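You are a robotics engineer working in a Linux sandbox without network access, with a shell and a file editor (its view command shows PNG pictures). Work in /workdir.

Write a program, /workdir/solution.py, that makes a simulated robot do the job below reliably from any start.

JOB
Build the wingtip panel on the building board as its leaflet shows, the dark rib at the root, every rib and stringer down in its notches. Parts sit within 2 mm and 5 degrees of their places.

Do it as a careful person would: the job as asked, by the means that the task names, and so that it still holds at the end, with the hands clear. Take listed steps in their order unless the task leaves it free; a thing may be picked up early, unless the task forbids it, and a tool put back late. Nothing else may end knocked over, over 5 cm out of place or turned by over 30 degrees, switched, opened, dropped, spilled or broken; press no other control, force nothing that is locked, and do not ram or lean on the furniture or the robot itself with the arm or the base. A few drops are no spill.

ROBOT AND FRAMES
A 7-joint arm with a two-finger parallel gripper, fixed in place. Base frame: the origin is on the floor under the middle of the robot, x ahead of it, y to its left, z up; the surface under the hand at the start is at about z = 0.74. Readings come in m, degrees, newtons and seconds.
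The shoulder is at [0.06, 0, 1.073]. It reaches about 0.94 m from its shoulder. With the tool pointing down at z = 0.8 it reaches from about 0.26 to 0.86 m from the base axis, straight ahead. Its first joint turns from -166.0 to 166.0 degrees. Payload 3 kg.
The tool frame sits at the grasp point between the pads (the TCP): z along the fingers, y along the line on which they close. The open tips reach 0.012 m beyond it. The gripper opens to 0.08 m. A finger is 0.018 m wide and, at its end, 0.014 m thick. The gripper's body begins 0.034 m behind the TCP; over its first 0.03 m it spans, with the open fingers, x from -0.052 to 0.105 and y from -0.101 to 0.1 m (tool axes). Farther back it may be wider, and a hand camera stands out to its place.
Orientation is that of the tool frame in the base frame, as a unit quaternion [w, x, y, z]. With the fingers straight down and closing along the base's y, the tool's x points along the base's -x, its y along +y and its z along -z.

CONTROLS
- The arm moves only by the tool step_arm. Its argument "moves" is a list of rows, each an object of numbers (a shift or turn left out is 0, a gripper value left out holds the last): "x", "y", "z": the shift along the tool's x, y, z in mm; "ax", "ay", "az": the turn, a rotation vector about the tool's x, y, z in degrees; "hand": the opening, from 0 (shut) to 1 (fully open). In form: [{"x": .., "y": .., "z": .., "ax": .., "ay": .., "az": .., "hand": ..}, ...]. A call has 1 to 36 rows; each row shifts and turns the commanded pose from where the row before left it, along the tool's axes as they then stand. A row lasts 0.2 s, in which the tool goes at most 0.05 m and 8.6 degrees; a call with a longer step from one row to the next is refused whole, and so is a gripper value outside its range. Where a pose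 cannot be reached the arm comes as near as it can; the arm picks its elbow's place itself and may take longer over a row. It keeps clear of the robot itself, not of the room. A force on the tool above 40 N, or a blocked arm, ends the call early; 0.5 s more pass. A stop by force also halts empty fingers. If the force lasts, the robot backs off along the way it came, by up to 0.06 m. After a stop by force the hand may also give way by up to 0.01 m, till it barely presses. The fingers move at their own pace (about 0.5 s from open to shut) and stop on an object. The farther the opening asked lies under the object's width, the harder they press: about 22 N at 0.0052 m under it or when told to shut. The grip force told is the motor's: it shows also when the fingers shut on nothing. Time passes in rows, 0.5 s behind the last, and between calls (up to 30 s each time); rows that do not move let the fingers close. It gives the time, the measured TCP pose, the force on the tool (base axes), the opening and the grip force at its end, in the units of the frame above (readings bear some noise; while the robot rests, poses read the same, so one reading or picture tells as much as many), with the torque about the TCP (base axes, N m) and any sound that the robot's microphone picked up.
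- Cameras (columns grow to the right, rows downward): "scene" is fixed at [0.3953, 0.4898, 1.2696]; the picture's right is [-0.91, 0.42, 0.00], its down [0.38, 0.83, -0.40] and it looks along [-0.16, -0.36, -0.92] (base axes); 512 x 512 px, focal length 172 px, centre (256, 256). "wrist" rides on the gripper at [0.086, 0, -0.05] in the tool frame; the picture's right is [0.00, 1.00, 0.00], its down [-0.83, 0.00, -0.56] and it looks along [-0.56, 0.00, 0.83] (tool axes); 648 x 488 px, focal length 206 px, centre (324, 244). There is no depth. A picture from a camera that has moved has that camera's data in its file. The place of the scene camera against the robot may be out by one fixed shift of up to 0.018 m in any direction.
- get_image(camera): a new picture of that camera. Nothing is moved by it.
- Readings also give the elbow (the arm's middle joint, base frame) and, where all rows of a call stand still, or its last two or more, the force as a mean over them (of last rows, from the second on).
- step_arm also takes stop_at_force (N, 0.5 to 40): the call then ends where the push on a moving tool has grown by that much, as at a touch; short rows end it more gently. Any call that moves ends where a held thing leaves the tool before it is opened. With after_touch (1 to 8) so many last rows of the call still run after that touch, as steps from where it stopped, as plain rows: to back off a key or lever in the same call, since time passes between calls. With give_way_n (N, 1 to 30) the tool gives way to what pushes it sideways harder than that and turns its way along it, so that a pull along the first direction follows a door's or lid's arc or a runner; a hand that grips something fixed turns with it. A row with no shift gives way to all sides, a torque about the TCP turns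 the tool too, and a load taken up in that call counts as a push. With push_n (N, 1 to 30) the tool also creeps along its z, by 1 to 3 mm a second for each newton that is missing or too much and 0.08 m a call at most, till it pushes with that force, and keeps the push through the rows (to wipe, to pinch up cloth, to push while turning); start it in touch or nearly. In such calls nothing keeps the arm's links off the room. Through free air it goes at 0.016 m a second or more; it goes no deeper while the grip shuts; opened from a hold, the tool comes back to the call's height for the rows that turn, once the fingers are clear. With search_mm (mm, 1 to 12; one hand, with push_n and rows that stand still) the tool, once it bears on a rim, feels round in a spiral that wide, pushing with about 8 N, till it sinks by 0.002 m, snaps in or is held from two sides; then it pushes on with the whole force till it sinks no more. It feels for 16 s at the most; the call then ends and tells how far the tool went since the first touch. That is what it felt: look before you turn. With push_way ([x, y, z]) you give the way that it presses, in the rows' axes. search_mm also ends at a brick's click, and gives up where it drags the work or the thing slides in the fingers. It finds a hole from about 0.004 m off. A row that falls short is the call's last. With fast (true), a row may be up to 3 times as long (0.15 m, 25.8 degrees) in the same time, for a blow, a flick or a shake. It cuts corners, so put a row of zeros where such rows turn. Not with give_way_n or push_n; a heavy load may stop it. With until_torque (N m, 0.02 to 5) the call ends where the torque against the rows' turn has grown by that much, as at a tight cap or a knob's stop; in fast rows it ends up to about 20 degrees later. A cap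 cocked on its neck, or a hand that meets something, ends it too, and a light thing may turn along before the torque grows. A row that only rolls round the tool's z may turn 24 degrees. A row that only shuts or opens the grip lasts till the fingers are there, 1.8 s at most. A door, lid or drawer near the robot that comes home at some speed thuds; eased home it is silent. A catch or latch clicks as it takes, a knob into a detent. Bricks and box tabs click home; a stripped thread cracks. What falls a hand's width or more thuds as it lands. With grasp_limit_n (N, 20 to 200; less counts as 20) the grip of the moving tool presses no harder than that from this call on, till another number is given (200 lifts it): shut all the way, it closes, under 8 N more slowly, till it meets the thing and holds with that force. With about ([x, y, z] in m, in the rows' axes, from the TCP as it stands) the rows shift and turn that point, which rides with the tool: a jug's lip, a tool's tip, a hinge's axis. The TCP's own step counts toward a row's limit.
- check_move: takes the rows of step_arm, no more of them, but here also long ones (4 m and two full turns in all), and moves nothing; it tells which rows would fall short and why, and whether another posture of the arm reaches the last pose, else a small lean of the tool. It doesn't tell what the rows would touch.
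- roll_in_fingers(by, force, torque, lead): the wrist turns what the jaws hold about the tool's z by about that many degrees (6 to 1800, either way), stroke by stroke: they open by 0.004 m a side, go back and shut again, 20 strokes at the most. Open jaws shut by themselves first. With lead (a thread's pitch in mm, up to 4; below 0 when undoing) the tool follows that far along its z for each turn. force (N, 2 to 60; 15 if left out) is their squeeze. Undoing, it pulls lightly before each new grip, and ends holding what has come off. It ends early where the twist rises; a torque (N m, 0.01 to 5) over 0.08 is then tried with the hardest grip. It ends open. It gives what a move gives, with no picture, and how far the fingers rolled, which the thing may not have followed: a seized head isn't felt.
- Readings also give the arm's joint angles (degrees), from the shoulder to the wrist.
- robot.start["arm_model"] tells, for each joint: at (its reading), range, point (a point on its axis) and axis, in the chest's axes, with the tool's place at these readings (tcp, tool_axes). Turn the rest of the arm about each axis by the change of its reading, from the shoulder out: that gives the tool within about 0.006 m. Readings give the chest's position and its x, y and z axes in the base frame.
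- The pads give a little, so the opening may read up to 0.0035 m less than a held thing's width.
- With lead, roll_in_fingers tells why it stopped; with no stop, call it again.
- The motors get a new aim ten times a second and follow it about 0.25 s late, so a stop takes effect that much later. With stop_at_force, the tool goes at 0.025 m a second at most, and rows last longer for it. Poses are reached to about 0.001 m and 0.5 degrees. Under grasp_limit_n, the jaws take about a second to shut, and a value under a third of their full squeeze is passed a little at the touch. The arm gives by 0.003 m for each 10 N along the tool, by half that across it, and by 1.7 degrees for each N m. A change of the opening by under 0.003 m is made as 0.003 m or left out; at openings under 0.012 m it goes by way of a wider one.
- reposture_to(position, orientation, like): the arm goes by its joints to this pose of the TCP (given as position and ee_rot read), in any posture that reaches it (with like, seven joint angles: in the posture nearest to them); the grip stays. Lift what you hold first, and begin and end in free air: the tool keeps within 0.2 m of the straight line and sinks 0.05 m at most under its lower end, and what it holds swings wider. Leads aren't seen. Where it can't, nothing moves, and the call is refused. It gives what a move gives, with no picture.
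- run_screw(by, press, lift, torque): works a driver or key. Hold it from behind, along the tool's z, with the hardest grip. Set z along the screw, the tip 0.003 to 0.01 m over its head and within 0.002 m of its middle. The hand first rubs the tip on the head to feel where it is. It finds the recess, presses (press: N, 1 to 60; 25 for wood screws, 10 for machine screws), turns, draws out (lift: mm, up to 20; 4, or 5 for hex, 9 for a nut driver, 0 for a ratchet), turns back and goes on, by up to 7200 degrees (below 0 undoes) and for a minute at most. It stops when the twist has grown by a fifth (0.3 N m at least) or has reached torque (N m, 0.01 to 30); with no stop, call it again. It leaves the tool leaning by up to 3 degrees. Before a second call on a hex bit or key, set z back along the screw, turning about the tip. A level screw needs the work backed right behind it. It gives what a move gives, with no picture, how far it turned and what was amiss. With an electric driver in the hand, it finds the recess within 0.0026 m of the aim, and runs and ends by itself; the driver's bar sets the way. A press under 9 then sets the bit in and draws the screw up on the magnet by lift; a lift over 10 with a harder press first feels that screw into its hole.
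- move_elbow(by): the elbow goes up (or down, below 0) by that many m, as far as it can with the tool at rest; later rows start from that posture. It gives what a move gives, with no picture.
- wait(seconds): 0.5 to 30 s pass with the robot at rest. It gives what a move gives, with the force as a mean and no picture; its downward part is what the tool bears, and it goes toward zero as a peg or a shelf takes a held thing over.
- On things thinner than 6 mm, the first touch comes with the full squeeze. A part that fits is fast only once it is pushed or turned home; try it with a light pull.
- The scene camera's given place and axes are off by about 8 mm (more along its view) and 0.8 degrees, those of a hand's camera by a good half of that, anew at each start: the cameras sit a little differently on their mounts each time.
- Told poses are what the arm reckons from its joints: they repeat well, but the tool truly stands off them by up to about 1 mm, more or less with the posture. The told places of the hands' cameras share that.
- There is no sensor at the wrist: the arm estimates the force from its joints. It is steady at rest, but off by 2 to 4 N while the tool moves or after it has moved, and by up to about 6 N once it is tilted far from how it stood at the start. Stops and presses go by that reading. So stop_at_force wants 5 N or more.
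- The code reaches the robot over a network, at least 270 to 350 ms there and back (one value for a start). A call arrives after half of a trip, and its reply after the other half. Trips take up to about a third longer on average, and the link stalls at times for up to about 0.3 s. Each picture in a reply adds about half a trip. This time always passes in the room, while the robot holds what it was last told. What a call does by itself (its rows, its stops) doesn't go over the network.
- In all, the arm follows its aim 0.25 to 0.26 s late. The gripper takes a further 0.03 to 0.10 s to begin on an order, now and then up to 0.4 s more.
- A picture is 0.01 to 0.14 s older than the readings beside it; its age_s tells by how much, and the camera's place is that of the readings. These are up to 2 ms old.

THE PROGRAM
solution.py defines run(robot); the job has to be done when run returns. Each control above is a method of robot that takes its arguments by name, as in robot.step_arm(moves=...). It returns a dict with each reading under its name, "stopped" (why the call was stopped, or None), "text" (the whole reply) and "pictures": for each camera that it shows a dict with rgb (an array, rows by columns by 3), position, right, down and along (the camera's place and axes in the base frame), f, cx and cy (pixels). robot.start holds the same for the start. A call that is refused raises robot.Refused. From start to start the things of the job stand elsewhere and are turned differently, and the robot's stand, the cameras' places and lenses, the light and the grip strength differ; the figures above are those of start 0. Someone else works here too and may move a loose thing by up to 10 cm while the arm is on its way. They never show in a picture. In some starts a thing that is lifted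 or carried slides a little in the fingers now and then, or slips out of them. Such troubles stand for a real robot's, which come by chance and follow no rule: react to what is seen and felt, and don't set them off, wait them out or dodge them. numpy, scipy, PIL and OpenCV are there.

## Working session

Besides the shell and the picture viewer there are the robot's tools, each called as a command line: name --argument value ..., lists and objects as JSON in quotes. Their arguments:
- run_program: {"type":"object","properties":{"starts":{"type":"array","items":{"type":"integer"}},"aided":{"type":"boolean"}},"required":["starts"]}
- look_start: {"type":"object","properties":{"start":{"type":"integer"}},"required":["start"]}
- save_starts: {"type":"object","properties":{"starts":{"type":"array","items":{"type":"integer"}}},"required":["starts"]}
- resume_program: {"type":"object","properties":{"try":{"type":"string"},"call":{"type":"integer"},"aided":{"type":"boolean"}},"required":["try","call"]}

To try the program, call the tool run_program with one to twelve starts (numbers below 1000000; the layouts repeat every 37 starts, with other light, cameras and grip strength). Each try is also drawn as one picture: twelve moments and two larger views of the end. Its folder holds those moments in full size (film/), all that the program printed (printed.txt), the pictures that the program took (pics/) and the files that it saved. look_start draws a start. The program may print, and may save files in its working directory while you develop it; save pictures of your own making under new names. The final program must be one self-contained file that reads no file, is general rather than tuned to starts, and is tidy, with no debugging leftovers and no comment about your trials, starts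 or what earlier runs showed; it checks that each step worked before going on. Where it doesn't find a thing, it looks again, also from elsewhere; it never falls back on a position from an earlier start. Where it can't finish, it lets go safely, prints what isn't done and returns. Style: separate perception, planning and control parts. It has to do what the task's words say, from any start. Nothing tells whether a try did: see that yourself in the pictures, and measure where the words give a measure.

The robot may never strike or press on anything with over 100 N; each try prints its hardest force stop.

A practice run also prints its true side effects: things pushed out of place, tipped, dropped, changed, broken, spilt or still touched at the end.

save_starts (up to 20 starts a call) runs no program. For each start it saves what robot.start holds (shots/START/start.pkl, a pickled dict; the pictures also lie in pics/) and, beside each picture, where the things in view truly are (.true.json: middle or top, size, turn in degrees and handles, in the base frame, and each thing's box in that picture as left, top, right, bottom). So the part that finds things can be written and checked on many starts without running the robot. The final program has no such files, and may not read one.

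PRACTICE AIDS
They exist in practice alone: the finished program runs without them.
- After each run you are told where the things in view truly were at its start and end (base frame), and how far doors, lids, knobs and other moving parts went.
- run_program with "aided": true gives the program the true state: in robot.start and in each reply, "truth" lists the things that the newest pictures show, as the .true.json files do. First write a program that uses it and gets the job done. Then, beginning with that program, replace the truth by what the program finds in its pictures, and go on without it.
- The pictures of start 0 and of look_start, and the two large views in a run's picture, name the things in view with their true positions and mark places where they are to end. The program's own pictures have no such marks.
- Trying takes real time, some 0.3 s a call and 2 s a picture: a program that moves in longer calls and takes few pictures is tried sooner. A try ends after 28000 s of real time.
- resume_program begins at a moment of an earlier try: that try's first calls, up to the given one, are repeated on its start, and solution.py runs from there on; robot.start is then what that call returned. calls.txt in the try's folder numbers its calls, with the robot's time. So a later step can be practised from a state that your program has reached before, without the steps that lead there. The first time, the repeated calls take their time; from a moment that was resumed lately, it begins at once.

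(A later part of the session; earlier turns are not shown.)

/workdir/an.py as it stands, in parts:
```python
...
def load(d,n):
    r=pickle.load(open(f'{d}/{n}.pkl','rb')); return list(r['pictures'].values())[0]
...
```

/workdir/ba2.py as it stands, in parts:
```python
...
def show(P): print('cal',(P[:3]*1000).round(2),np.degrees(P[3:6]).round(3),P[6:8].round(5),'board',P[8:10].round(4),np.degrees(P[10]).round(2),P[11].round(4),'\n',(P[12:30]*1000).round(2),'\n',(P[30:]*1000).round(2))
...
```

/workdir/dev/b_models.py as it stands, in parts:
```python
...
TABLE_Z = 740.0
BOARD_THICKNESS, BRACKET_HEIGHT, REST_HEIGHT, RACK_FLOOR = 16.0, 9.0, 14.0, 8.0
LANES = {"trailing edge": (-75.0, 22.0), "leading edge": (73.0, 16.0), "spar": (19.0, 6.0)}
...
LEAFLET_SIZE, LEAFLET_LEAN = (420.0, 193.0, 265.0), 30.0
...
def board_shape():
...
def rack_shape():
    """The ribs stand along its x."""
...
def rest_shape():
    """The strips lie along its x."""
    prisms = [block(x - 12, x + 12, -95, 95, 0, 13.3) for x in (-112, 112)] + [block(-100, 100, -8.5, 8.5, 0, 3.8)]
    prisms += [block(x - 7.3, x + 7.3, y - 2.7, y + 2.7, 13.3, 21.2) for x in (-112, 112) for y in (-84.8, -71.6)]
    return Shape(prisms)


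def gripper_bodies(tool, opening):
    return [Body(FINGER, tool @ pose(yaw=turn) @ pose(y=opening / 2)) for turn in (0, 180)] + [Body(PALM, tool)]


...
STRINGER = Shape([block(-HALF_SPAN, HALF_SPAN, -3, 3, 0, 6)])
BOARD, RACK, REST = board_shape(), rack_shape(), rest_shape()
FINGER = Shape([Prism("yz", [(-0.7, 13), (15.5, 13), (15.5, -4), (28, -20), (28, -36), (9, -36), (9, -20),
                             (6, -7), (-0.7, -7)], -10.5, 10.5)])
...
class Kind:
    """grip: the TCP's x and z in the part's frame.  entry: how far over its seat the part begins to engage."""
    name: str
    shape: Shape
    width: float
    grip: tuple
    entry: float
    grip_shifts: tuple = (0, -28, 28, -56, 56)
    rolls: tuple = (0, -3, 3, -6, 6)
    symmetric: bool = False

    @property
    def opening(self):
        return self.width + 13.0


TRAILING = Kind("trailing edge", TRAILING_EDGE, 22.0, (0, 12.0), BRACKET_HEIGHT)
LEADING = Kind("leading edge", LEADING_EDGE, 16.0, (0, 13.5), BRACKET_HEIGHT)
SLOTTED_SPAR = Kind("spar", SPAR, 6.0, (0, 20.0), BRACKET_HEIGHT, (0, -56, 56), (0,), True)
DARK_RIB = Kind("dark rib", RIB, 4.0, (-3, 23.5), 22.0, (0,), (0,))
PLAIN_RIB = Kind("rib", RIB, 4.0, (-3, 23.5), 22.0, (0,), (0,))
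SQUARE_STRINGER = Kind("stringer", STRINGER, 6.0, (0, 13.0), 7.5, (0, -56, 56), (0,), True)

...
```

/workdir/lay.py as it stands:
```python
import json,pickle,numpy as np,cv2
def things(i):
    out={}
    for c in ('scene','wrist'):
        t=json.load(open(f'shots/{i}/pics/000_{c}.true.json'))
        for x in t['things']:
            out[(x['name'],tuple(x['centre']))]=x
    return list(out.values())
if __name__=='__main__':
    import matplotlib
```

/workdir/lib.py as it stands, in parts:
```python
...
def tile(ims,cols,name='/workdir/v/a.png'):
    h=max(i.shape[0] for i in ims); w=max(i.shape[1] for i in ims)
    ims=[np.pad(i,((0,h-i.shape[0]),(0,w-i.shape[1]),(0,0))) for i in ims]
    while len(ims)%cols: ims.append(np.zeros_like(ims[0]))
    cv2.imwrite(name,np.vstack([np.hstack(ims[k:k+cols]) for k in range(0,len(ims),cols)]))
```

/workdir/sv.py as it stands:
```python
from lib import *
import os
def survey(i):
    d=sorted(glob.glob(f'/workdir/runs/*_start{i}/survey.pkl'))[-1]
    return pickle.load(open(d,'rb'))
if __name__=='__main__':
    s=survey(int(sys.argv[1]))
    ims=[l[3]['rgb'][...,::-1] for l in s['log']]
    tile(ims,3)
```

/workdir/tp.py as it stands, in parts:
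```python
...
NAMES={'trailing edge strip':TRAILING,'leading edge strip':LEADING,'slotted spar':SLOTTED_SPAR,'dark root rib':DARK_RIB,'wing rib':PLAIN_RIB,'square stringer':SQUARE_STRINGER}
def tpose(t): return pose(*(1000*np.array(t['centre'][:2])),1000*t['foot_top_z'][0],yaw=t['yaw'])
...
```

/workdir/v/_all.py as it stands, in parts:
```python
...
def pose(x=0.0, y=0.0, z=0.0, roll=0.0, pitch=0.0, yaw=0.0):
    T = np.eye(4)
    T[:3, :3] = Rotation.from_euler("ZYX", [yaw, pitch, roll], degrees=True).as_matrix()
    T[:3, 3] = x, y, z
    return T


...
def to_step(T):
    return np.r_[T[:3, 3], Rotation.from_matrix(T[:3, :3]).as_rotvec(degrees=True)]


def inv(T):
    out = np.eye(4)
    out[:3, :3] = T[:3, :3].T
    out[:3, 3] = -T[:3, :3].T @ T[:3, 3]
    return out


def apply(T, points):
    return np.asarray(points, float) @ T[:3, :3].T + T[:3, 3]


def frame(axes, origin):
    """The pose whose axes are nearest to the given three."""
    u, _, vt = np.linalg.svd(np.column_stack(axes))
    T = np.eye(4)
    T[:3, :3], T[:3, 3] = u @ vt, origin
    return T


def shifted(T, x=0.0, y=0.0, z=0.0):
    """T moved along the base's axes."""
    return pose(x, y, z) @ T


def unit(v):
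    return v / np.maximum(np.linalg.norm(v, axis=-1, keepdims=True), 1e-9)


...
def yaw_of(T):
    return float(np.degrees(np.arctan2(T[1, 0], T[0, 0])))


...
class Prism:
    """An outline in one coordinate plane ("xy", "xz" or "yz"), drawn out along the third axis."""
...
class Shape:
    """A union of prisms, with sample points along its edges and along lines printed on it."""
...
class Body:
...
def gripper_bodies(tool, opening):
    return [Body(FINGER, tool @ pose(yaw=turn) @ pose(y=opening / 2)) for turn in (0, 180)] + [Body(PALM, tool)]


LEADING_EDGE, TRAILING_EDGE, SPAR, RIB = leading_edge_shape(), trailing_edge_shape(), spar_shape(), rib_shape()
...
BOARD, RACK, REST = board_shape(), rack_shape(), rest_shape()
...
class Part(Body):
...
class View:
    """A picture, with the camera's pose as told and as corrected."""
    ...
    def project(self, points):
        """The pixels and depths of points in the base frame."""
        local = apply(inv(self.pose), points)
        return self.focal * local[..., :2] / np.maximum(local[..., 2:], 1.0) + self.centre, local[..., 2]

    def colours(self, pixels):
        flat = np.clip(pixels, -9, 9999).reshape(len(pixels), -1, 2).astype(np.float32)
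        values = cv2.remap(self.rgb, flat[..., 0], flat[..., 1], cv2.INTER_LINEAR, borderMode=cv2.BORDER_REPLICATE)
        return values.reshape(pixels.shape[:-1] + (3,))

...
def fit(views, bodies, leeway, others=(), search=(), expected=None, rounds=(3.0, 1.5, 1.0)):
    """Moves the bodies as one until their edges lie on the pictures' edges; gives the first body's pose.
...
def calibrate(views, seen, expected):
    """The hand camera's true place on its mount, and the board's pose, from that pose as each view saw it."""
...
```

```bash
cd /workdir && cat > t7.py <<'E'
from sv import *
from tp import tpose
ims=[]
for i in range(13):
    s=survey(i)
    A=[];b=[]
    for tag,tool,op,pic in s['log']:
        told=View(pic).told
        A.append(np.hstack([tool[:3,:3],np.eye(3)])); b.append(told[:3,3]-tool[:3,3])
    A=np.vstack(A); b=np.concatenate(b)
    x=np.linalg.lstsq(A,b,rcond=None)[0]
    B=[tpose(t) for t in s['truth'] if t['name']=='building board'][0]@pose(y=1,z=16)
    views=[View(l[3],gripper=gripper_bodies(l[1],80)) for l in s['log'] if l[0]=='board']
    fs=[fit([v],[Body(BOARD,B)],[10,10,6,1,1,2],search=[((0,1),(12,12)),((2,5),(8,2)),((0,1),(4,4))]) for v in views]
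    cal,Bf,rms=calibrate(views,[f.pose for f in fs],B)
    print(i,x,'board err',Bf[:3,3]-B[:3,3],'cal',to_step(cal),round(rms,2),[round(f.support,2) for f in fs],round(views[0].focal))
    pickle.dump((cal,Bf),open(f'v/cal{i}.pkl','wb'))
    if i: ims.append(s['log'][1][3]['rgb'][:420,:,::-1])
tile(ims,3)
E
python3 t7.py
```

```text
0 [ 86.07  -0.01 -50.27  -0.19   1.3    0.84] board err [-1.36  1.35 -0.01] cal [3.25 2.28 0.12 0.09 0.21 0.09] 0.35 [np.float64(0.86), np.float64(0.9), np.float64(0.9), np.float64(0.87)] 206
1 [ 86.21   0.03 -50.2   -0.72   1.18   0.7 ] board err [-0.86  1.71 -0.  ] cal [-0.75 -2.31 -1.54  0.28 -0.37  0.03] 0.3 [np.float64(0.85), np.float64(0.92), np.float64(0.91), np.float64(0.86)] 206
2 [ 86.12   0.05 -49.15  -0.58  -1.08   1.73] board err [-1.15 -0.56  0.02] cal [ 3.07 -0.16  2.35  0.14 -0.22 -0.12] 0.23 [np.float64(0.89), np.float64(0.95), np.float64(0.93), np.float64(0.93)] 206
3 [ 86.12   0.02 -48.56  -1.04   0.5    2.33] board err [-1.05  0.6  -0.  ] cal [-3.12 -2.91 -2.53  0.74  0.2   0.2 ] 0.3 [np.float64(0.89), np.float64(0.94), np.float64(0.93), np.float64(0.91)] 206
4 [ 87.11  -0.17 -49.72   0.02   0.94   0.61] board err [ 0.27  2.19 -0.05] cal [ 0.95  6.66 -2.31 -0.04  0.1  -0.23] 2.32 [np.float64(0.88), np.float64(0.93), np.float64(0.92), np.float64(0.5)] 206
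5 [ 86.22  -0.03 -49.77  -0.19   1.32   1.14] board err [ 0.09  1.28 -0.  ] cal [ 2.58 -2.7  -2.17  0.39  0.1  -0.04] 0.29 [np.float64(0.9), np.float64(0.93), np.float64(0.93), np.float64(0.92)] 206
6 [ 86.27  -0.12 -50.28  -0.56   1.13   0.62] board err [0.54 1.19 0.03] cal [-0.2   2.12  5.74  0.3   0.21 -0.43] 3.33 [np.float64(0.88), np.float64(0.57), np.float64(0.92), np.float64(0.9)] 206
7 [ 86.09   0.07 -50.37   0.56   1.05   0.55] board err [0.63 0.78 0.04] cal [-4.07 -1.68  3.41  0.42  0.    0.1 ] 0.75 [np.float64(0.73), np.float64(0.92), np.float64(0.92), np.float64(0.9)] 206
8 [ 86.3    0.04 -50.6   -0.36   1.03   0.27] board err [-1.24  0.83  0.05] cal [ 0.19  1.82  8.39  0.09 -0.41  0.19] 2.88 [np.float64(0.92), np.float64(0.58), np.float64(0.92), np.float64(0.91)] 206
9 [ 86.26   0.1  -50.24  -0.72   0.71   0.56] board err [-1.13  1.25 -0.01] cal [-2.18 -3.51 -2.84 -0.39  0.2   0.25] 0.3 [np.float64(0.9), np.float64(0.93), np.float64(0.93), np.float64(0.91)] 206
10 [ 85.98   0.1  -50.51   1.01  -0.05   0.46] board err [ 0.9  -0.13  0.02] cal [ 2.03 -0.54  1.82  0.48 -0.07 -0.03] 0.21 [np.float64(0.84), np.float64(0.92), np.float64(0.9), np.float64(0.86)] 206
11 [ 86.2    0.05 -49.71   0.22  -0.9    0.97] board err [0.45 0.5  0.  ] cal [-0.27 -1.03 -0.66  0.52  0.1  -0.05] 0.32 [np.float64(0.88), np.float64(0.93), np.float64(0.92), np.float64(0.89)] 206
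12 [ 86.26   0.19 -49.38   0.3    0.93   1.37] board err [ 0.88  0.38 -0.03] cal [-1.26 -6.02 -8.68  0.15 -0.4  -0.24] 0.45 [np.float64(0.87), np.float64(0.91), np.float64(0.91), np.float64(0.88)] 206
```

View /workdir/v/a.png

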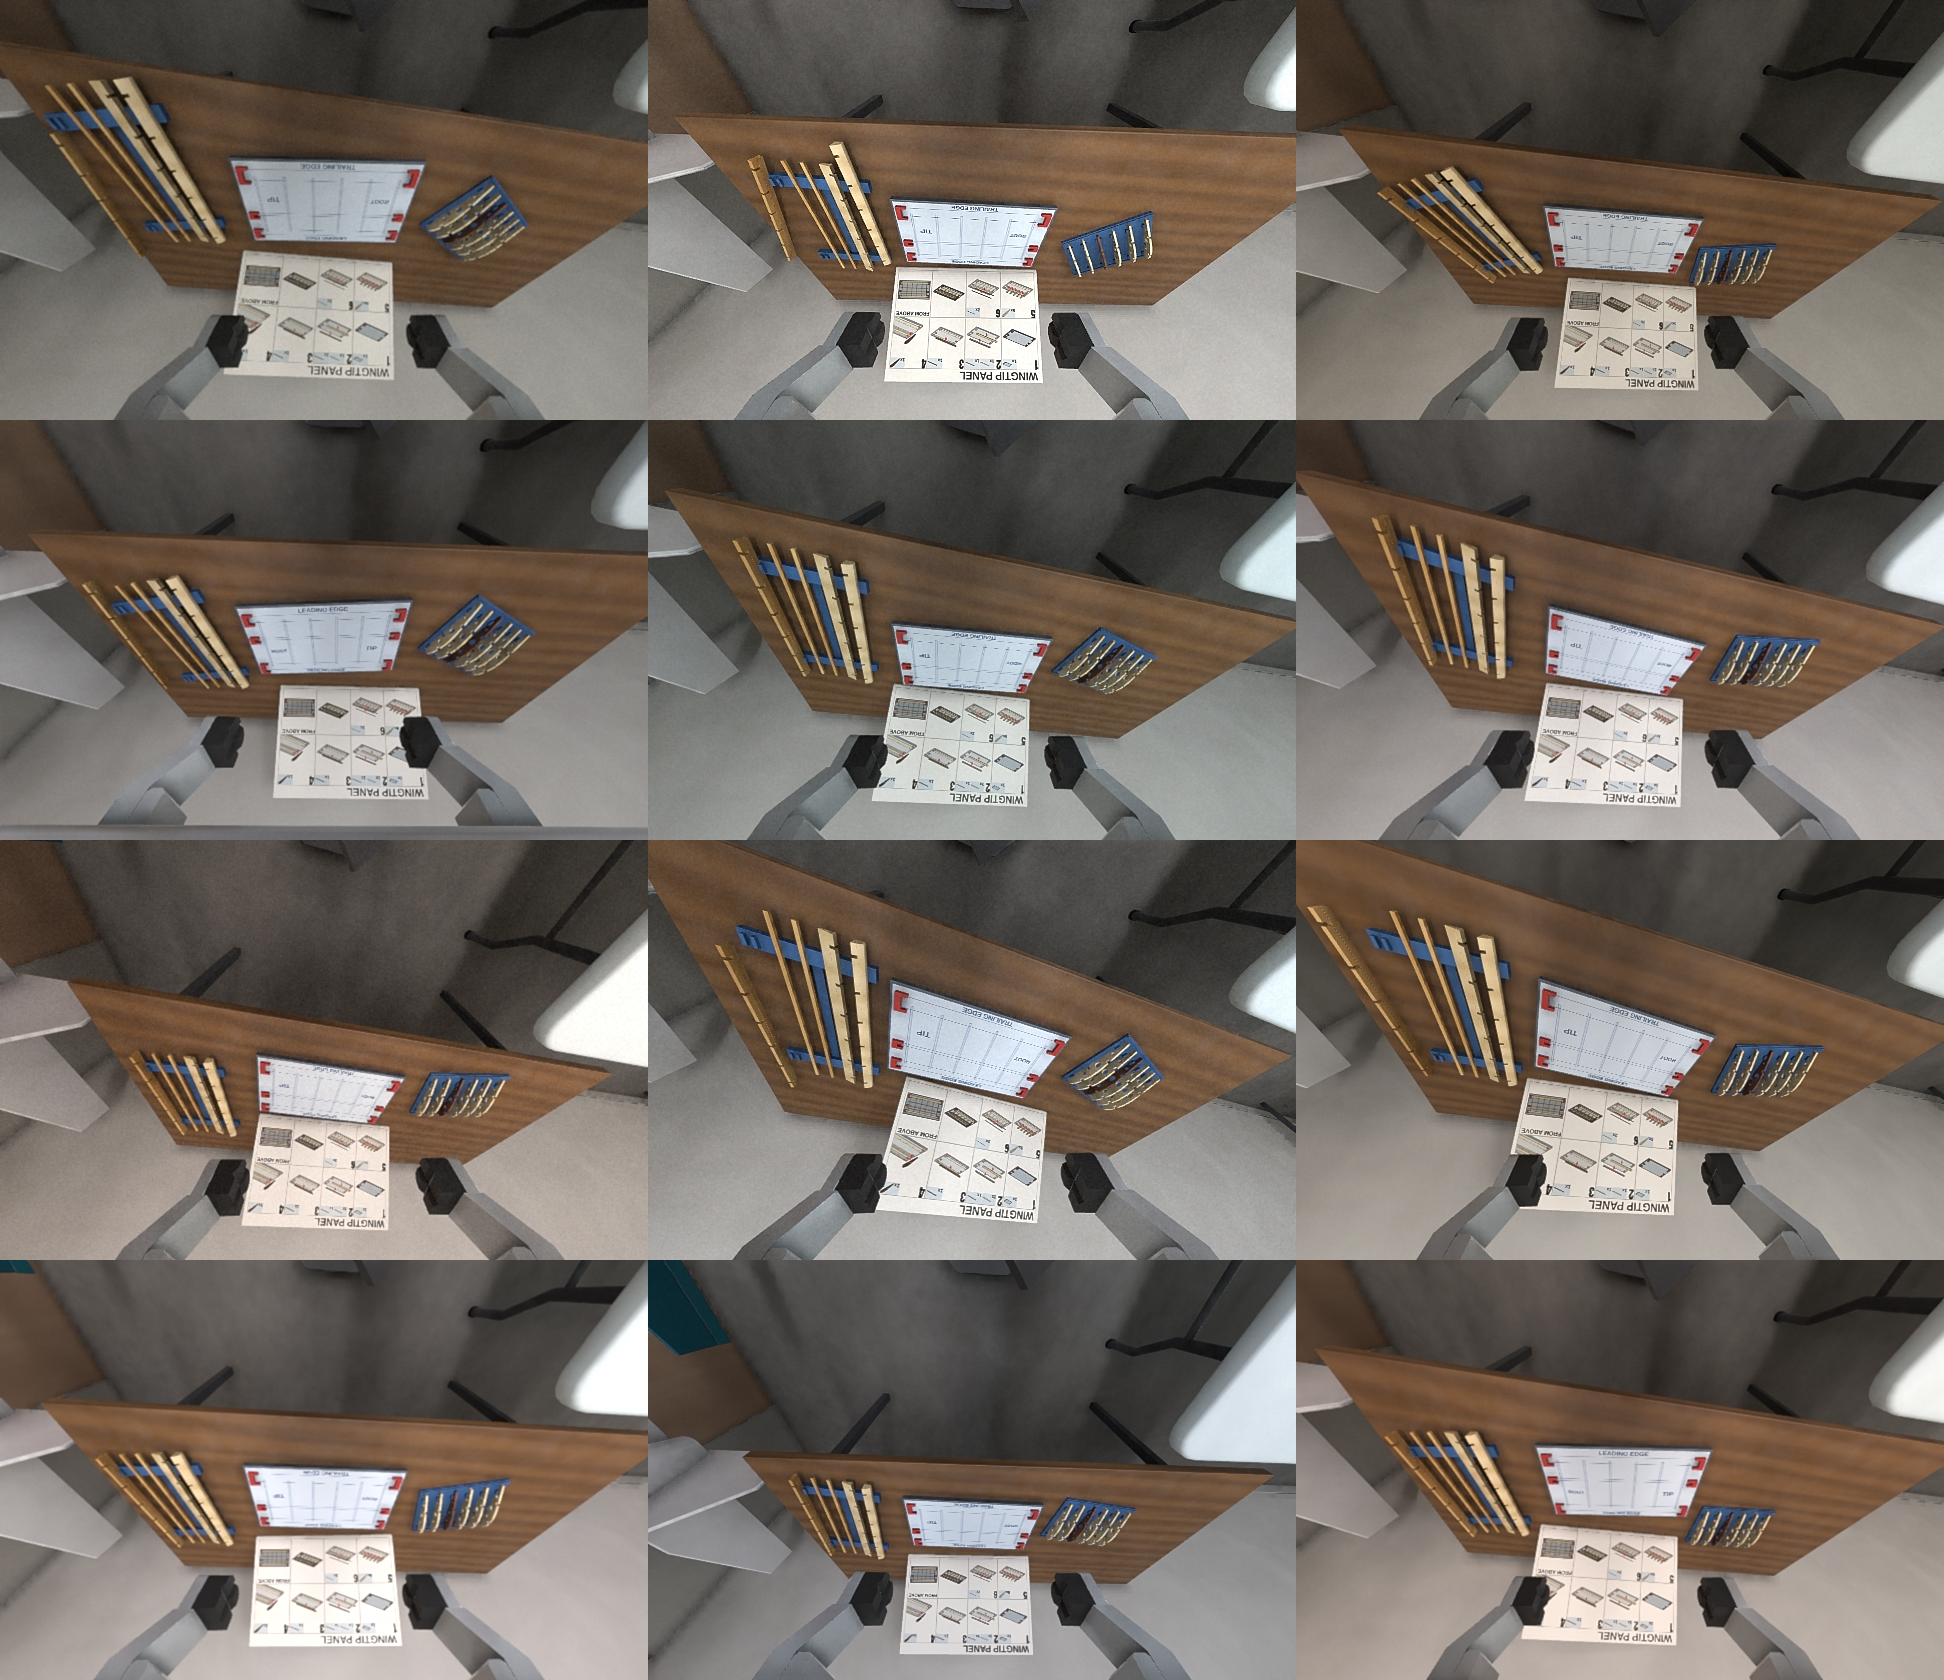

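```bash
cd /workdir && cat >> sv.py <<'E'
from tp import tpose,NAMES
def mkview(s,l,cal=np.eye(4)):
    v=View(l[3]); tool=v.told@inv(s['mount']); tool[:3,3]=l[1][:3,3]; v.told=tool@s['mount']; v.pose=v.told@cal; v.gripper=gripper_bodies(tool,l[2]); return v
def trueparts(s):
    return [Part(NAMES[t['name']].shape,tpose(t)@pose(yaw=90 if 'rib' in t['name'] else 0),NAMES[t['name']]) for t in s['truth'] if t['name'] in NAMES]
def true(s,name):
    r=[tpose(t) for t in s['truth'] if t['name']==name]
    return r[0] if r else None
E
cat > t8.py <<'E'
from sv import *
ims=[]
for i in (1,7):
    s=survey(i); cal,B=pickle.load(open(f'v/cal{i}.pkl','rb'))
    for k in (6,8):
        v=mkview(s,s['log'][k],cal); r,g,b=np.moveaxis(v.rgb[:330],2,0)
        ims.append(np.clip(v.rgb[:330,:,::-1],0,255).astype(np.uint8))
        ims.append(cv2.cvtColor(np.clip((g-b)*2.5+50,0,255).astype(np.uint8),cv2.COLOR_GRAY2BGR))
        ims.append(cv2.cvtColor(np.clip((r-g)/(r+g+b+30)*700+60,0,255).astype(np.uint8),cv2.COLOR_GRAY2BGR))
tile(ims,3)
for i in range(13):
    s=survey(i); cal,B=pickle.load(open(f'v/cal{i}.pkl','rb')); out=f'{i}'
    for p in trueparts(s):
        v=mkview(s,s['log'][8 if p.shape is RIB else 6],cal)
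        top={'trailing edge':(0,-2,7),'leading edge':(0,-2,17),'spar':(0,0,22),'stringer':(0,0,6)}.get(p.kind.name,(20,0,29.4))
        pts=apply(p.pose,np.array(top)+np.outer(np.linspace(-15,15,7),[1,0,0])); c=np.median(v.colours(v.project(pts)[0][None])[0],0)
        if p.kind.name[:5] not in out: out+=f' {p.kind.name[:5]} {c.round().astype(int)}'
    v=mkview(s,s['log'][2],cal)
    for n,q in (('paper',(0,-30,0)),('red',(164,-75,8)),('table',(0,-130,-16))): out+=f' {n} {v.colours(v.project(apply(B,[q]))[0][None])[0,0].round().astype(int)}'
    print(out)
E
python3 t8.py
```

```text
0 leadi [189 162 121] trail [146 118  82] spar [140 103  64] dark  [123  83  65] rib [175 153 117] strin [115  84  52] paper [157 154 154] red [175  58  51] table [96 72 54]
1 leadi [167 149 114] trail [143 124  90] spar [116  92  62] dark  [102  73  59] rib [154 142 115] strin [133 103  66] paper [125 131 133] red [133  42  37] table [70 54 41]
2 leadi [200 178 139] trail [178 157 116] spar [109  83  50] dark  [106  79  68] rib [183 173 149] strin [156 122  75] paper [177 187 193] red [185  62  58] table [107  86  73]
3 leadi [192 168 126] trail [165 140  98] spar [159 123  77] dark  [89 62 48] rib [153 135 105] strin [154 116  73] paper [137 139 138] red [161  52  46] table [82 65 52]
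4 leadi [175 156 123] trail [153 133  99] spar [114  88  57] dark  [113  82  67] rib [172 157 131] strin [136 107  70] paper [151 156 163] red [167  56  52] table [74 56 41]
5 leadi [159 148 113] trail [140 127  93] spar [146 121  81] dark  [111  84  70] rib [189 181 150] strin [128 103  68] paper [169 185 194] red [153  52  50] table [106  92  81]
6 leadi [164 144 111] trail [141 121  88] spar [155 123  82] dark  [103  75  61] rib [161 145 116] strin [138 107  69] paper [165 171 180] red [161  56  51] table [106  85  72]
7 leadi [189 161 121] trail [167 139  98] spar [181 139  88] dark  [119  83  67] rib [196 172 135] strin [158 116  73] paper [176 176 179] red [173  58  52] table [128  99  81]
8 leadi [161 144 113] trail [142 122  92] spar [156 126  86] dark  [109  80  65] rib [174 164 138] strin [141 108  70] paper [162 169 178] red [148  49  48] table [98 81 68]
9 leadi [167 146 108] trail [144 121  87] spar [163 128  86] dark  [84 60 50] rib [154 138 110] strin [135 104  68] paper [159 164 167] red [164  55  50] table [90 73 61]
10 leadi [184 160 125] trail [167 143 106] spar [162 125  82] dark  [111  81  67] rib [171 157 129] strin [155 117  74] paper [156 158 164] red [181  59  55] table [94 73 59]
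11 leadi [180 161 129] trail [172 151 116] spar [166 133  90] dark  [127  94  78] rib [201 187 163] strin [151 120  85] paper [165 173 185] red [187  63  61] table [107  87  76]
12 leadi [180 154 115] trail [160 132  95] spar [170 127  81] dark  [95 67 54] rib [169 150 121] strin [155 113  70] paper [159 158 161] red [177  57  52] table [81 59 43]
```

View /workdir/v/a.png

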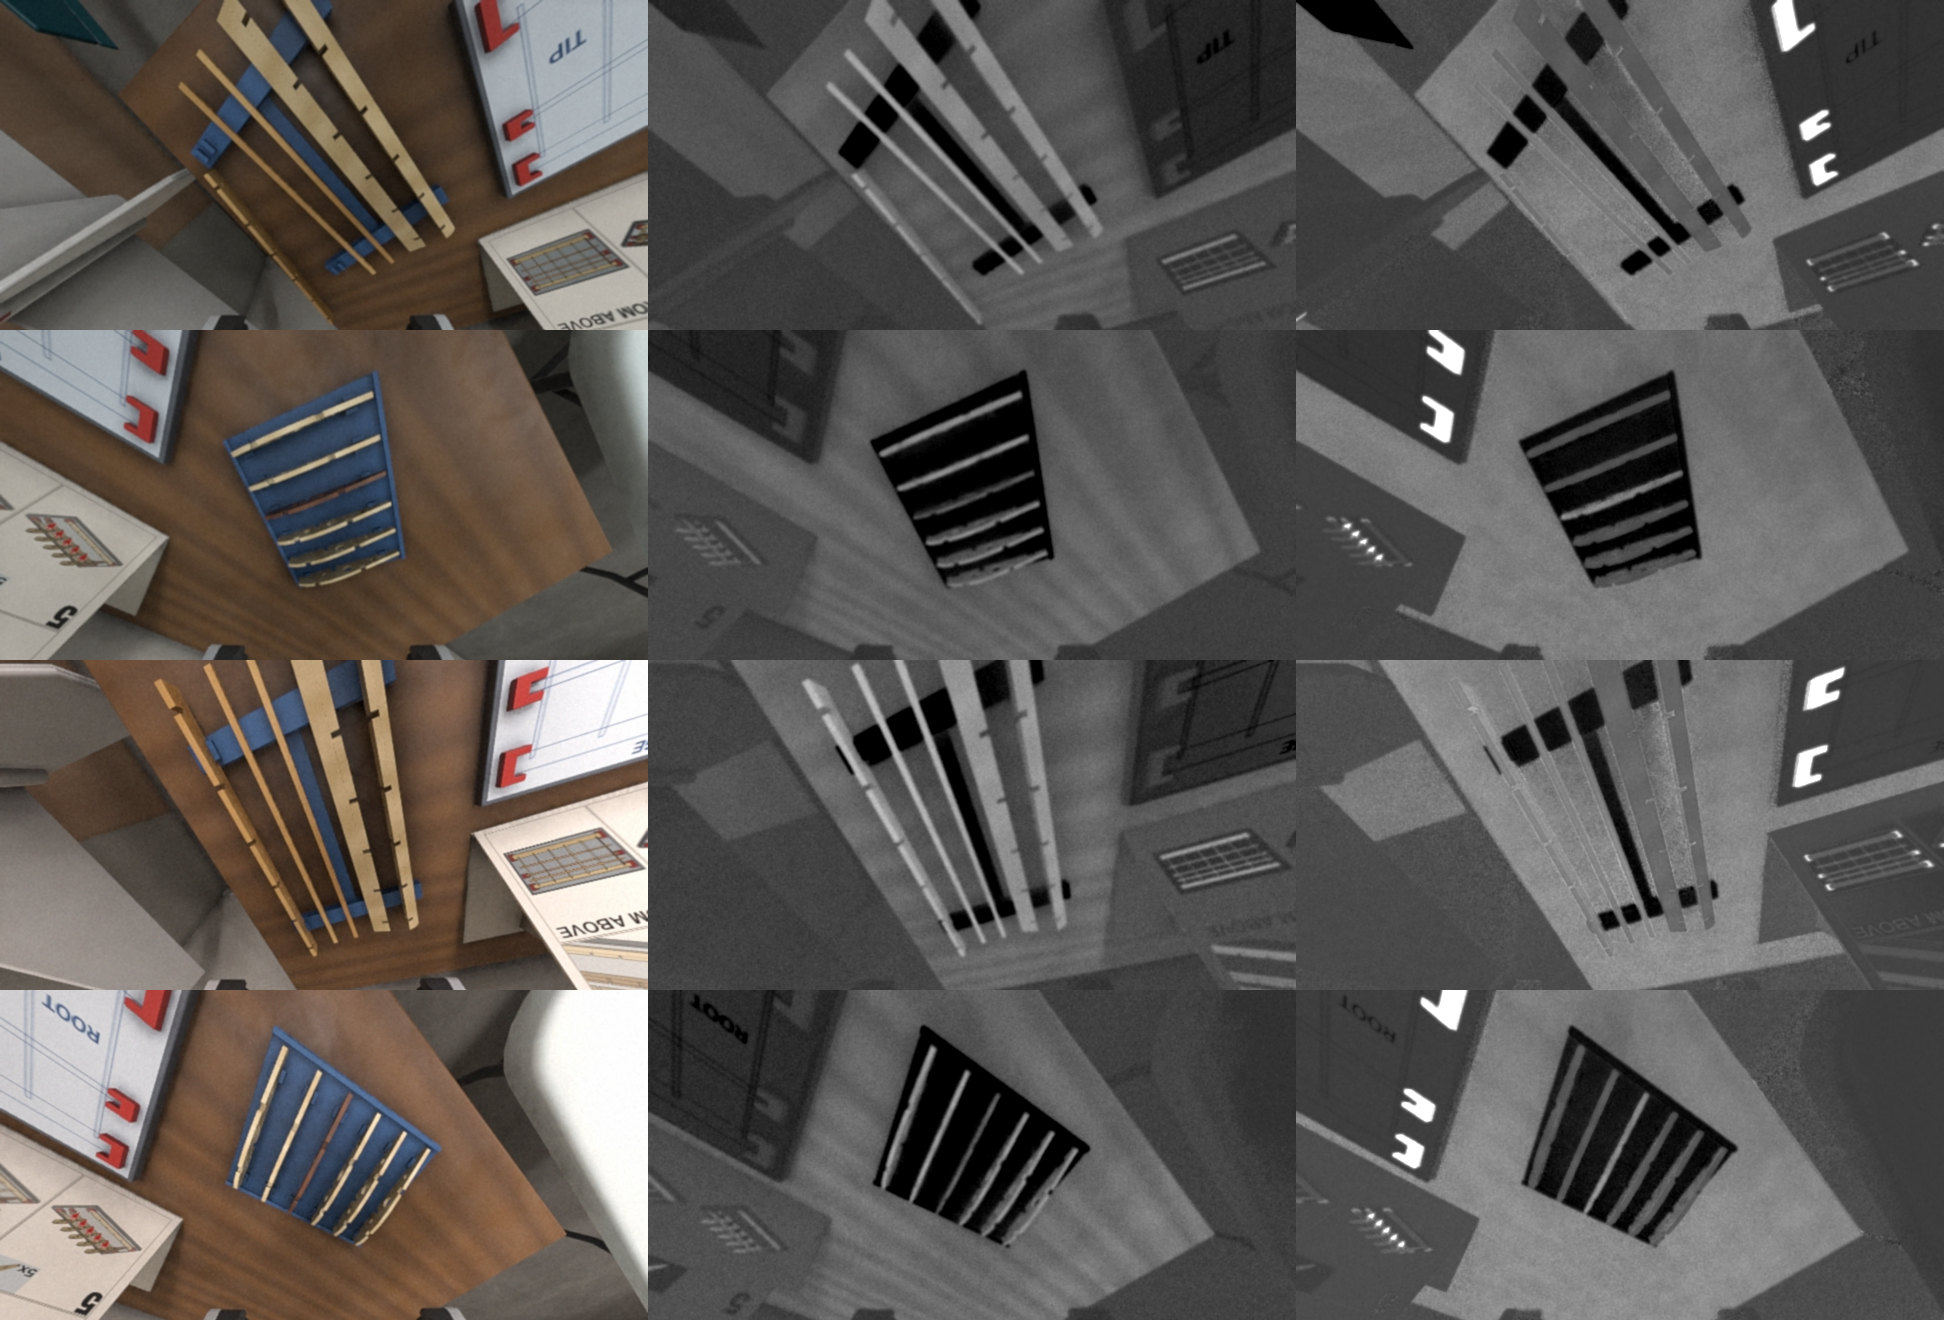

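```bash
cd /workdir && python3 - <<'E'
import re
s=open('dev/b_models.py').read()
s=s.replace('''BOARD, RACK, REST = board_shape(), rack_shape(), rest_shape()
''','''BOARD, RACK, REST, LEAFLET = board_shape(), rack_shape(), rest_shape(), leaflet_shape()
''')
s=s.replace('''def gripper_bodies(''','''def leaflet_shape():
    """Its origin is the middle of the sheet's lower edge; the sheet leans back toward y."""
    width, _, height = LEAFLET_SIZE
    back = height * np.tan(np.radians(LEAFLET_LEAN))
    return Shape([Prism("yz", [(0, 0), (1, 0), (back + 1, height), (back, height)], -width / 2, width / 2)])


def gripper_bodies(''')
s=s.replace('''    """grip: the TCP's x and z in the part's frame.  entry: how far over its seat the part begins to engage."""
    name: str
    shape: Shape
    width: float
''','''    """crest: the x, z, length and width of the top as it shows from above.  grip: the TCP's x and z in the part's
    frame.  entry: how far over its seat the part begins to engage."""
    name: str
    shape: Shape
    width: float
    crest: tuple
''')
s=s.replace('TRAILING_EDGE, 22.0, ','TRAILING_EDGE, 22.0, (0, 7.5, 316, 22), ').replace('LEADING_EDGE, 16.0, ','LEADING_EDGE, 16.0, (0, 14.5, 316, 14), ').replace('SPAR, 6.0, (0, 20','SPAR, 6.0, (0, 22.0, 316, 6), (0, 20').replace('RIB, 4.0, ','RIB, 4.0, (10, 25.0, 100, 4), ').replace('STRINGER, 6.0, ','STRINGER, 6.0, (0, 6.0, 316, 6), ')
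open('dev/b_models.py','w').write(s)
E
cat > dev/d_find.py <<'E'
# ======================================================================================
# Perception: finding things anywhere in a picture
# ======================================================================================


def woodiness(rgb):
    return rgb[..., 1] - 0.75 * rgb[..., 2]


def redness(rgb):
    return rgb[..., 0] - 2 * rgb[..., 1] + rgb[..., 2]


def whiteness(rgb):
    return rgb.min(-1)


class Overhead:
    """Features of a picture, laid out on a level square as seen from above."""

    def __init__(self, view, features, centre, radius, cell=2.0):
        self.centre, self.cell, self.middle = np.asarray(centre, float), cell, int(radius / cell)
        steps = np.arange(-self.middle, self.middle + 1) * cell
        pixels, depth = view.project(self.centre + np.stack(np.broadcast_arrays(steps, steps[:, None], 0), -1))
        seen = (depth > 10) & np.all((pixels > 0) & (pixels < view.size - 1), -1)
        seen &= np.hypot(steps, steps[:, None]) < radius
        colours = view.colours(pixels)
        self.layers = [np.where(seen, f(colours), np.nan).astype(np.float32) for f in features]

    def box(self, layer, length, width):
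        """The layer's mean over a box around each cell."""
        kernels = [np.clip(size / self.cell / 2 + 0.5 - np.abs(np.arange(-n, n + 1)), 0, 1).astype(np.float32)
                   for size in (length, width) for n in [int(size / self.cell / 2 + 0.499)]]
        return cv2.sepFilter2D(layer, -1, *(k / k.sum() for k in kernels))

    def at(self, layer, x, y):
        """The layer's value that far from each cell."""
        return np.roll(layer, (-round(y / self.cell), -round(x / self.cell)), (0, 1))

    def matches(self, response, turns, count, size):
        """The level poses with the best response, no two of them within a box of that size."""
        found, side = [], 2 * self.middle + 1
        for turn in turns:
            warp = cv2.getRotationMatrix2D((self.middle, self.middle), float(turn), 1.0)
            score = np.nan_to_num(response(self, *(cv2.warpAffine(layer, warp, (side, side), borderValue=np.nan)
                                                   for layer in self.layers)))
            for _ in range(count):
                _, best, _, (i, j) = cv2.minMaxLoc(score)
                found.append((best, turn, (i - self.middle) * self.cell, (j - self.middle) * self.cell))
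                di, dj = (int(s / self.cell / 2) for s in size)
                score[max(j - dj, 0):j + dj + 1, max(i - di, 0):i + di + 1] = 0
        kept = []
        for best, turn, x, y in sorted(found, reverse=True)[:40 * count]:
            T = pose(*self.centre, yaw=turn) @ pose(x, y)
            if best > 0 and all(np.any(np.abs(apply(inv(K), T[:3, 3])[:2]) > np.divide(size, 2)) for _, K in kept):
                kept.append((best, T))
        return kept[:count]


def board_response(top, red, white):
    """Six red brackets with paper between them."""
    red = top.box(red, 16, 14)
    brackets = np.sort([np.nan_to_num(top.at(red, x, y)) for x in (-162, 162) for y, _ in LANES.values()], 0)
    return np.minimum(brackets[1] + brackets[0], top.box(np.nan_to_num(white), 300, 180))


def leaflet_response(top, white):
    """A white sheet that begins along a straight edge of the leaflet's width."""
    sheet = top.box(white, 20, 12)
    step = np.minimum(top.at(sheet, 0, 9), top.at(sheet, 0, 40) + 40) - top.at(top.box(white, 20, 4), 0, -3)
    return top.box(np.nan_to_num(step).clip(-10, 60), LEAFLET_SIZE[0], 2)


def crest_response(length, width):
    """A bar of that size that stands out from what is on both sides of it."""
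    def response(top, wood):
        beside = top.box(wood, 14, 3)
        contrast = top.box(wood, 14, width) - np.maximum(*(top.at(beside, 0, s * (width / 2 + 4)) for s in (-1, 1)))
        return top.box(np.nan_to_num(contrast).clip(-4, 25), length, 2)
    return response


def find_board(view, centre, radius, others=()):
    top = Overhead(view, (redness, whiteness), (*centre[:2], TABLE_Z + BOARD_THICKNESS + 6), radius, 4.0)
    fits = [fit([view], [Body(BOARD, shifted(T, z=-6) @ pose(yaw=turn))], (15, 15, 8, 1, 1, 3), others,
                [((0, 1), (10, 10)), ((1, 5), (5, 3)), ((0, 2), (5, 8))])
            for score, T in top.matches(board_response, range(0, 360, 3), 2, (300, 200)) if score > 30
            for turn in (0, 180)]
    return max(fits, key=lambda f: f.support, default=None)


def find_leaflet(view, board):
    """It is sought beside the board, with its face toward the camera."""
    top = Overhead(view, (whiteness,), (*board.pose[:2, 3], TABLE_Z), 520, 3.0)
    away = np.degrees(np.arctan2(*(board.pose[:3, 3] - view.pose[:3, 3])[1::-1]))
    fits = [fit([view], [Body(LEAFLET, T)], (30, 15, 1, 0.3, 0.3, 3), [board], [((0, 1), (40, 15)), ((0, 5), (10, 3))])
            for _, T in top.matches(leaflet_response, away - 90 + np.arange(-60, 61, 1.5), 4, (420, 60))]
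    return max(fits, key=lambda f: f.support * f.samples, default=None)


def crests(view, kind, centre, radius, count, turn=1.0):
    """Bars that look like the top of such a part, as their scores and poses."""
    _, height, length, width = kind.crest
    top = Overhead(view, (woodiness,), (*centre[:2], TABLE_Z + REST_HEIGHT / 2 + height), radius)
    return top.matches(crest_response(length, width), np.arange(0, 180, turn * 316 / length), count,
                       (1.6 * length, width + 22))


def raise_crest(views, kind, T):
    """The part's pose under a bar of the first view, with each end at the height that the other views show."""
    x, height, length, width = kind.crest
    eye, best = views[0].pose[:3, 3], (-np.inf, None)
    ends = apply(T, [(-length / 2, 0, 0), (length / 2, 0, 0)])
    levels = np.arange(-2.0, 24.0, 2.0)
    for feet in itertools.product(levels, levels) if length > 200 else zip(levels, levels):
        a, b = (eye + (end - eye) * (TABLE_Z + foot + height - eye[2]) / (end[2] - eye[2]) for end, foot in zip(ends, feet))
        along = unit(b - a)
        across = unit(np.cross((0, 0, 1), along))
        line = a + np.linspace(0.05, 0.95, 30)[:, None] * (b - a)
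        points = line + np.array([-1.5, -0.6, 0, 0.6, 1.5])[:, None, None] * across * (width / 2 + 1.5)
        score = -0.02 * abs(feet[0] - feet[1])
        for view in views[1:]:
            wood = woodiness(view.colours(view.project(points)[0]))
            score += np.mean(np.clip(wood[1:4].mean(0) - np.maximum(wood[0], wood[4]), -4, 25))
        if score > best[0]:
            best = (score, frame([along, across, np.cross(along, across)], (a + b) / 2))
    return [best[1] @ pose(yaw=turn) @ pose(-x, 0, -height) for turn in ((0,) if kind.symmetric else (0, 180))]


def track(views, part, others, reach=4.0):
    """The part's fit near where it is expected."""
    search = [((0, 1), (2 * reach, reach)), ((1, 2), (reach, reach)), ((4, 5), (reach / 3, reach / 3))]
    return fit(views, [part], (20, 8, 8, 1.5, 3, 3), others, search)


def is_dark(views, rib):
    points = apply(rib, [(x, 0, z) for x, z in ((2, 27.6), (9, 28.4), (15, 29.2), (22, 29.5), (28, 29.8), (35, 28.9))])
    red, green, _ = np.median(np.vstack([v.colours(v.project(points)[0]) for v in views]), 0)
    return green < 0.8 * red


def overlap(a, b):
    """The share of the first body's middle line that runs through the second."""
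    line = np.linspace(a.shape.low * (1, 0, 0), a.shape.high * (1, 0, 0), 15) + (0, 0, a.shape.high[2] / 2)
    points = apply(inv(b.pose) @ a.pose, line)
    return np.mean(np.all((points > b.shape.low - (2, 5, 12)) & (points < b.shape.high + (2, 5, 12)), 1))


def find_parts(views, kinds, centre, radius, known):
    """The loose parts of these kinds around a point, the likeliest first."""
    trials = []
    for kind, number in kinds.items():
        for _, bar in crests(views[0], kind, centre, radius, number + 3):
            for T in raise_crest(views, kind, bar):
                part = Part(kind.shape, T, kind)
                if all(overlap(part, body) < 0.5 for body in known if body.shape is not BOARD):
                    search = [((0, 1), (25, 4)), ((1, 2), (4, 5)), ((4, 5), (1.5, 2)), ((0, 1), (25, 2))]
                    seen = fit(views, [part], (30, 8, 8, 1.5, 3, 3), known, search, rounds=(2.0, 1.0))
                    trials.append((seen, Part(kind.shape, seen.pose, kind)))
    found = []
    for seen, part in sorted(trials, key=lambda t: -t[0].samples * (t[0].support - 0.4)):
        if DEBUG: print('   ',part.kind.name,part.pose[:3,3],round(yaw_of(part.pose)),round(seen.support,2),round(seen.lengthwise,2),round(seen.samples))
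        room = sum(p.kind is part.kind for p in found) < kinds[part.kind]
        if seen.support > 0.5 and room and all(overlap(part, p) < 0.4 for p in found):
            found.append(part); part.seen=seen
    return found
DEBUG=0
E
cat > t9.py <<'E'
from sv import *
for i in range(13):
    s=survey(i); cal,B=pickle.load(open(f'v/cal{i}.pkl','rb')); Bt=true(s,'building board')@pose(y=1,z=16)
    t0=time.time()
    f=find_board(View(s['start']['pictures']['scene']),(250,250),800); out=f'{i} scene {to_step(inv(Bt)@f.pose)[[0,1,2,5]]} {f.support:.2f}' if f else f'{i} none'
    t1=time.time()
    v=mkview(s,s['log'][1]); f=find_board(v,Bt[:3,3]+[50,-80,0],450); out+=f' over {to_step(inv(Bt)@f.pose)[[0,1,2,5]]} {f.support:.2f}'
    t2=time.time()
    v=mkview(s,s['log'][1],cal); f=find_leaflet(v,Body(BOARD,Bt)); L=true(s,'leaflet')
    out+=f' leaf {to_step(inv(L@pose(y=-96.5))@f.pose)[[0,1,2,5]] if L is not None else f.pose[:3,3]} {f.support:.2f} {f.samples:.0f}'
    print(out,f'{t1-t0:.1f} {t2-t1:.1f} {time.time()-t2:.1f}')
E
python3 t9.py
```

```text
0 scene [-6.05 17.02  2.59 -0.79] 0.69 over [ 1.66  1.64 -6.01 -0.14] 0.72 leaf [-0.65 -3.52 -0.62  1.72] 0.78 207 2.5 0.9 0.4
1 scene [-1.67 13.59 12.15  0.35] 0.76 over [-4.99  7.43 -2.75  0.51] 0.63 leaf [-5.43  3.96 -0.6   0.3 ] 0.92 196 2.5 0.8 0.4
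2 scene [-4.15 -4.86 12.04 -0.52] 0.73 over [ 3.19  2.77 -1.15  0.05] 0.66 leaf [ 3.61 -2.52  0.2   0.35] 0.76 204 2.6 0.8 0.4
3 scene [-6.87 -4.16 -3.07 -1.25] 0.68 over [-3.57 11.25  1.55  0.35] 0.65 leaf [-0.05 -0.85  0.13  1.49] 0.87 194 2.3 0.8 0.4
4 scene [ 6.56 -2.29  8.47  0.55] 0.68 over [  2.09  -2.48 -12.07   0.51] 0.63 leaf [-3.25  4.52 -0.74  0.32] 0.91 175 2.4 0.8 0.4
5 scene [2.65 6.95 4.78 0.06] 0.65 over [ 3.89  9.68 -0.47 -0.61] 0.66 leaf [ 3.5   1.69 -0.25  0.64] 0.84 180 2.4 0.8 0.4
6 scene [ 2.68  5.3   1.32 -0.46] 0.81 over [ 0.33 -0.33 -0.31 -0.09] 0.75 leaf [-1.12 -2.03 -0.26  1.95] 0.85 200 2.3 0.8 0.4
7 scene [5.31 6.73 4.19 0.58] 0.73 over [-7.97  5.22  0.97  1.08] 0.67 leaf [ 251.59 -333.33    0.19   -0.65] 0.43 331 2.4 0.8 0.4
8 scene [-4.19  5.03 -1.54  0.21] 0.66 over [ 0.48 -6.84  1.91  0.45] 0.76 leaf [ 2.72  0.27 -1.18  1.22] 0.87 202 2.4 0.8 0.4
9 scene [ 0.98 11.87 -0.87  1.03] 0.73 over [-2.72  2.83 -4.84  0.68] 0.75 leaf [-0.09 -1.13 -0.37  1.78] 0.81 185 2.3 0.8 0.4
10 scene [-11.33  20.08   4.2    0.44] 0.72 over [-1.51  8.57 -0.75  0.12] 0.59 leaf [-4.22 -4.22  0.39  0.08] 0.76 204 2.2 0.7 0.4
11 scene [-12.33  -3.55  -0.37  -1.18] 0.61 over [ 3.33 13.39  0.27  0.  ] 0.60 leaf [6.12 1.14 0.8  0.63] 0.85 180 2.2 0.8 0.4
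12 scene [ 0.55  4.9  -3.13  0.62] 0.72 over [  6.12 -16.29  -6.45   0.02] 0.64 leaf [-4.81  4.69 -0.88  0.18] 0.89 178 2.4 0.8 0.4
```

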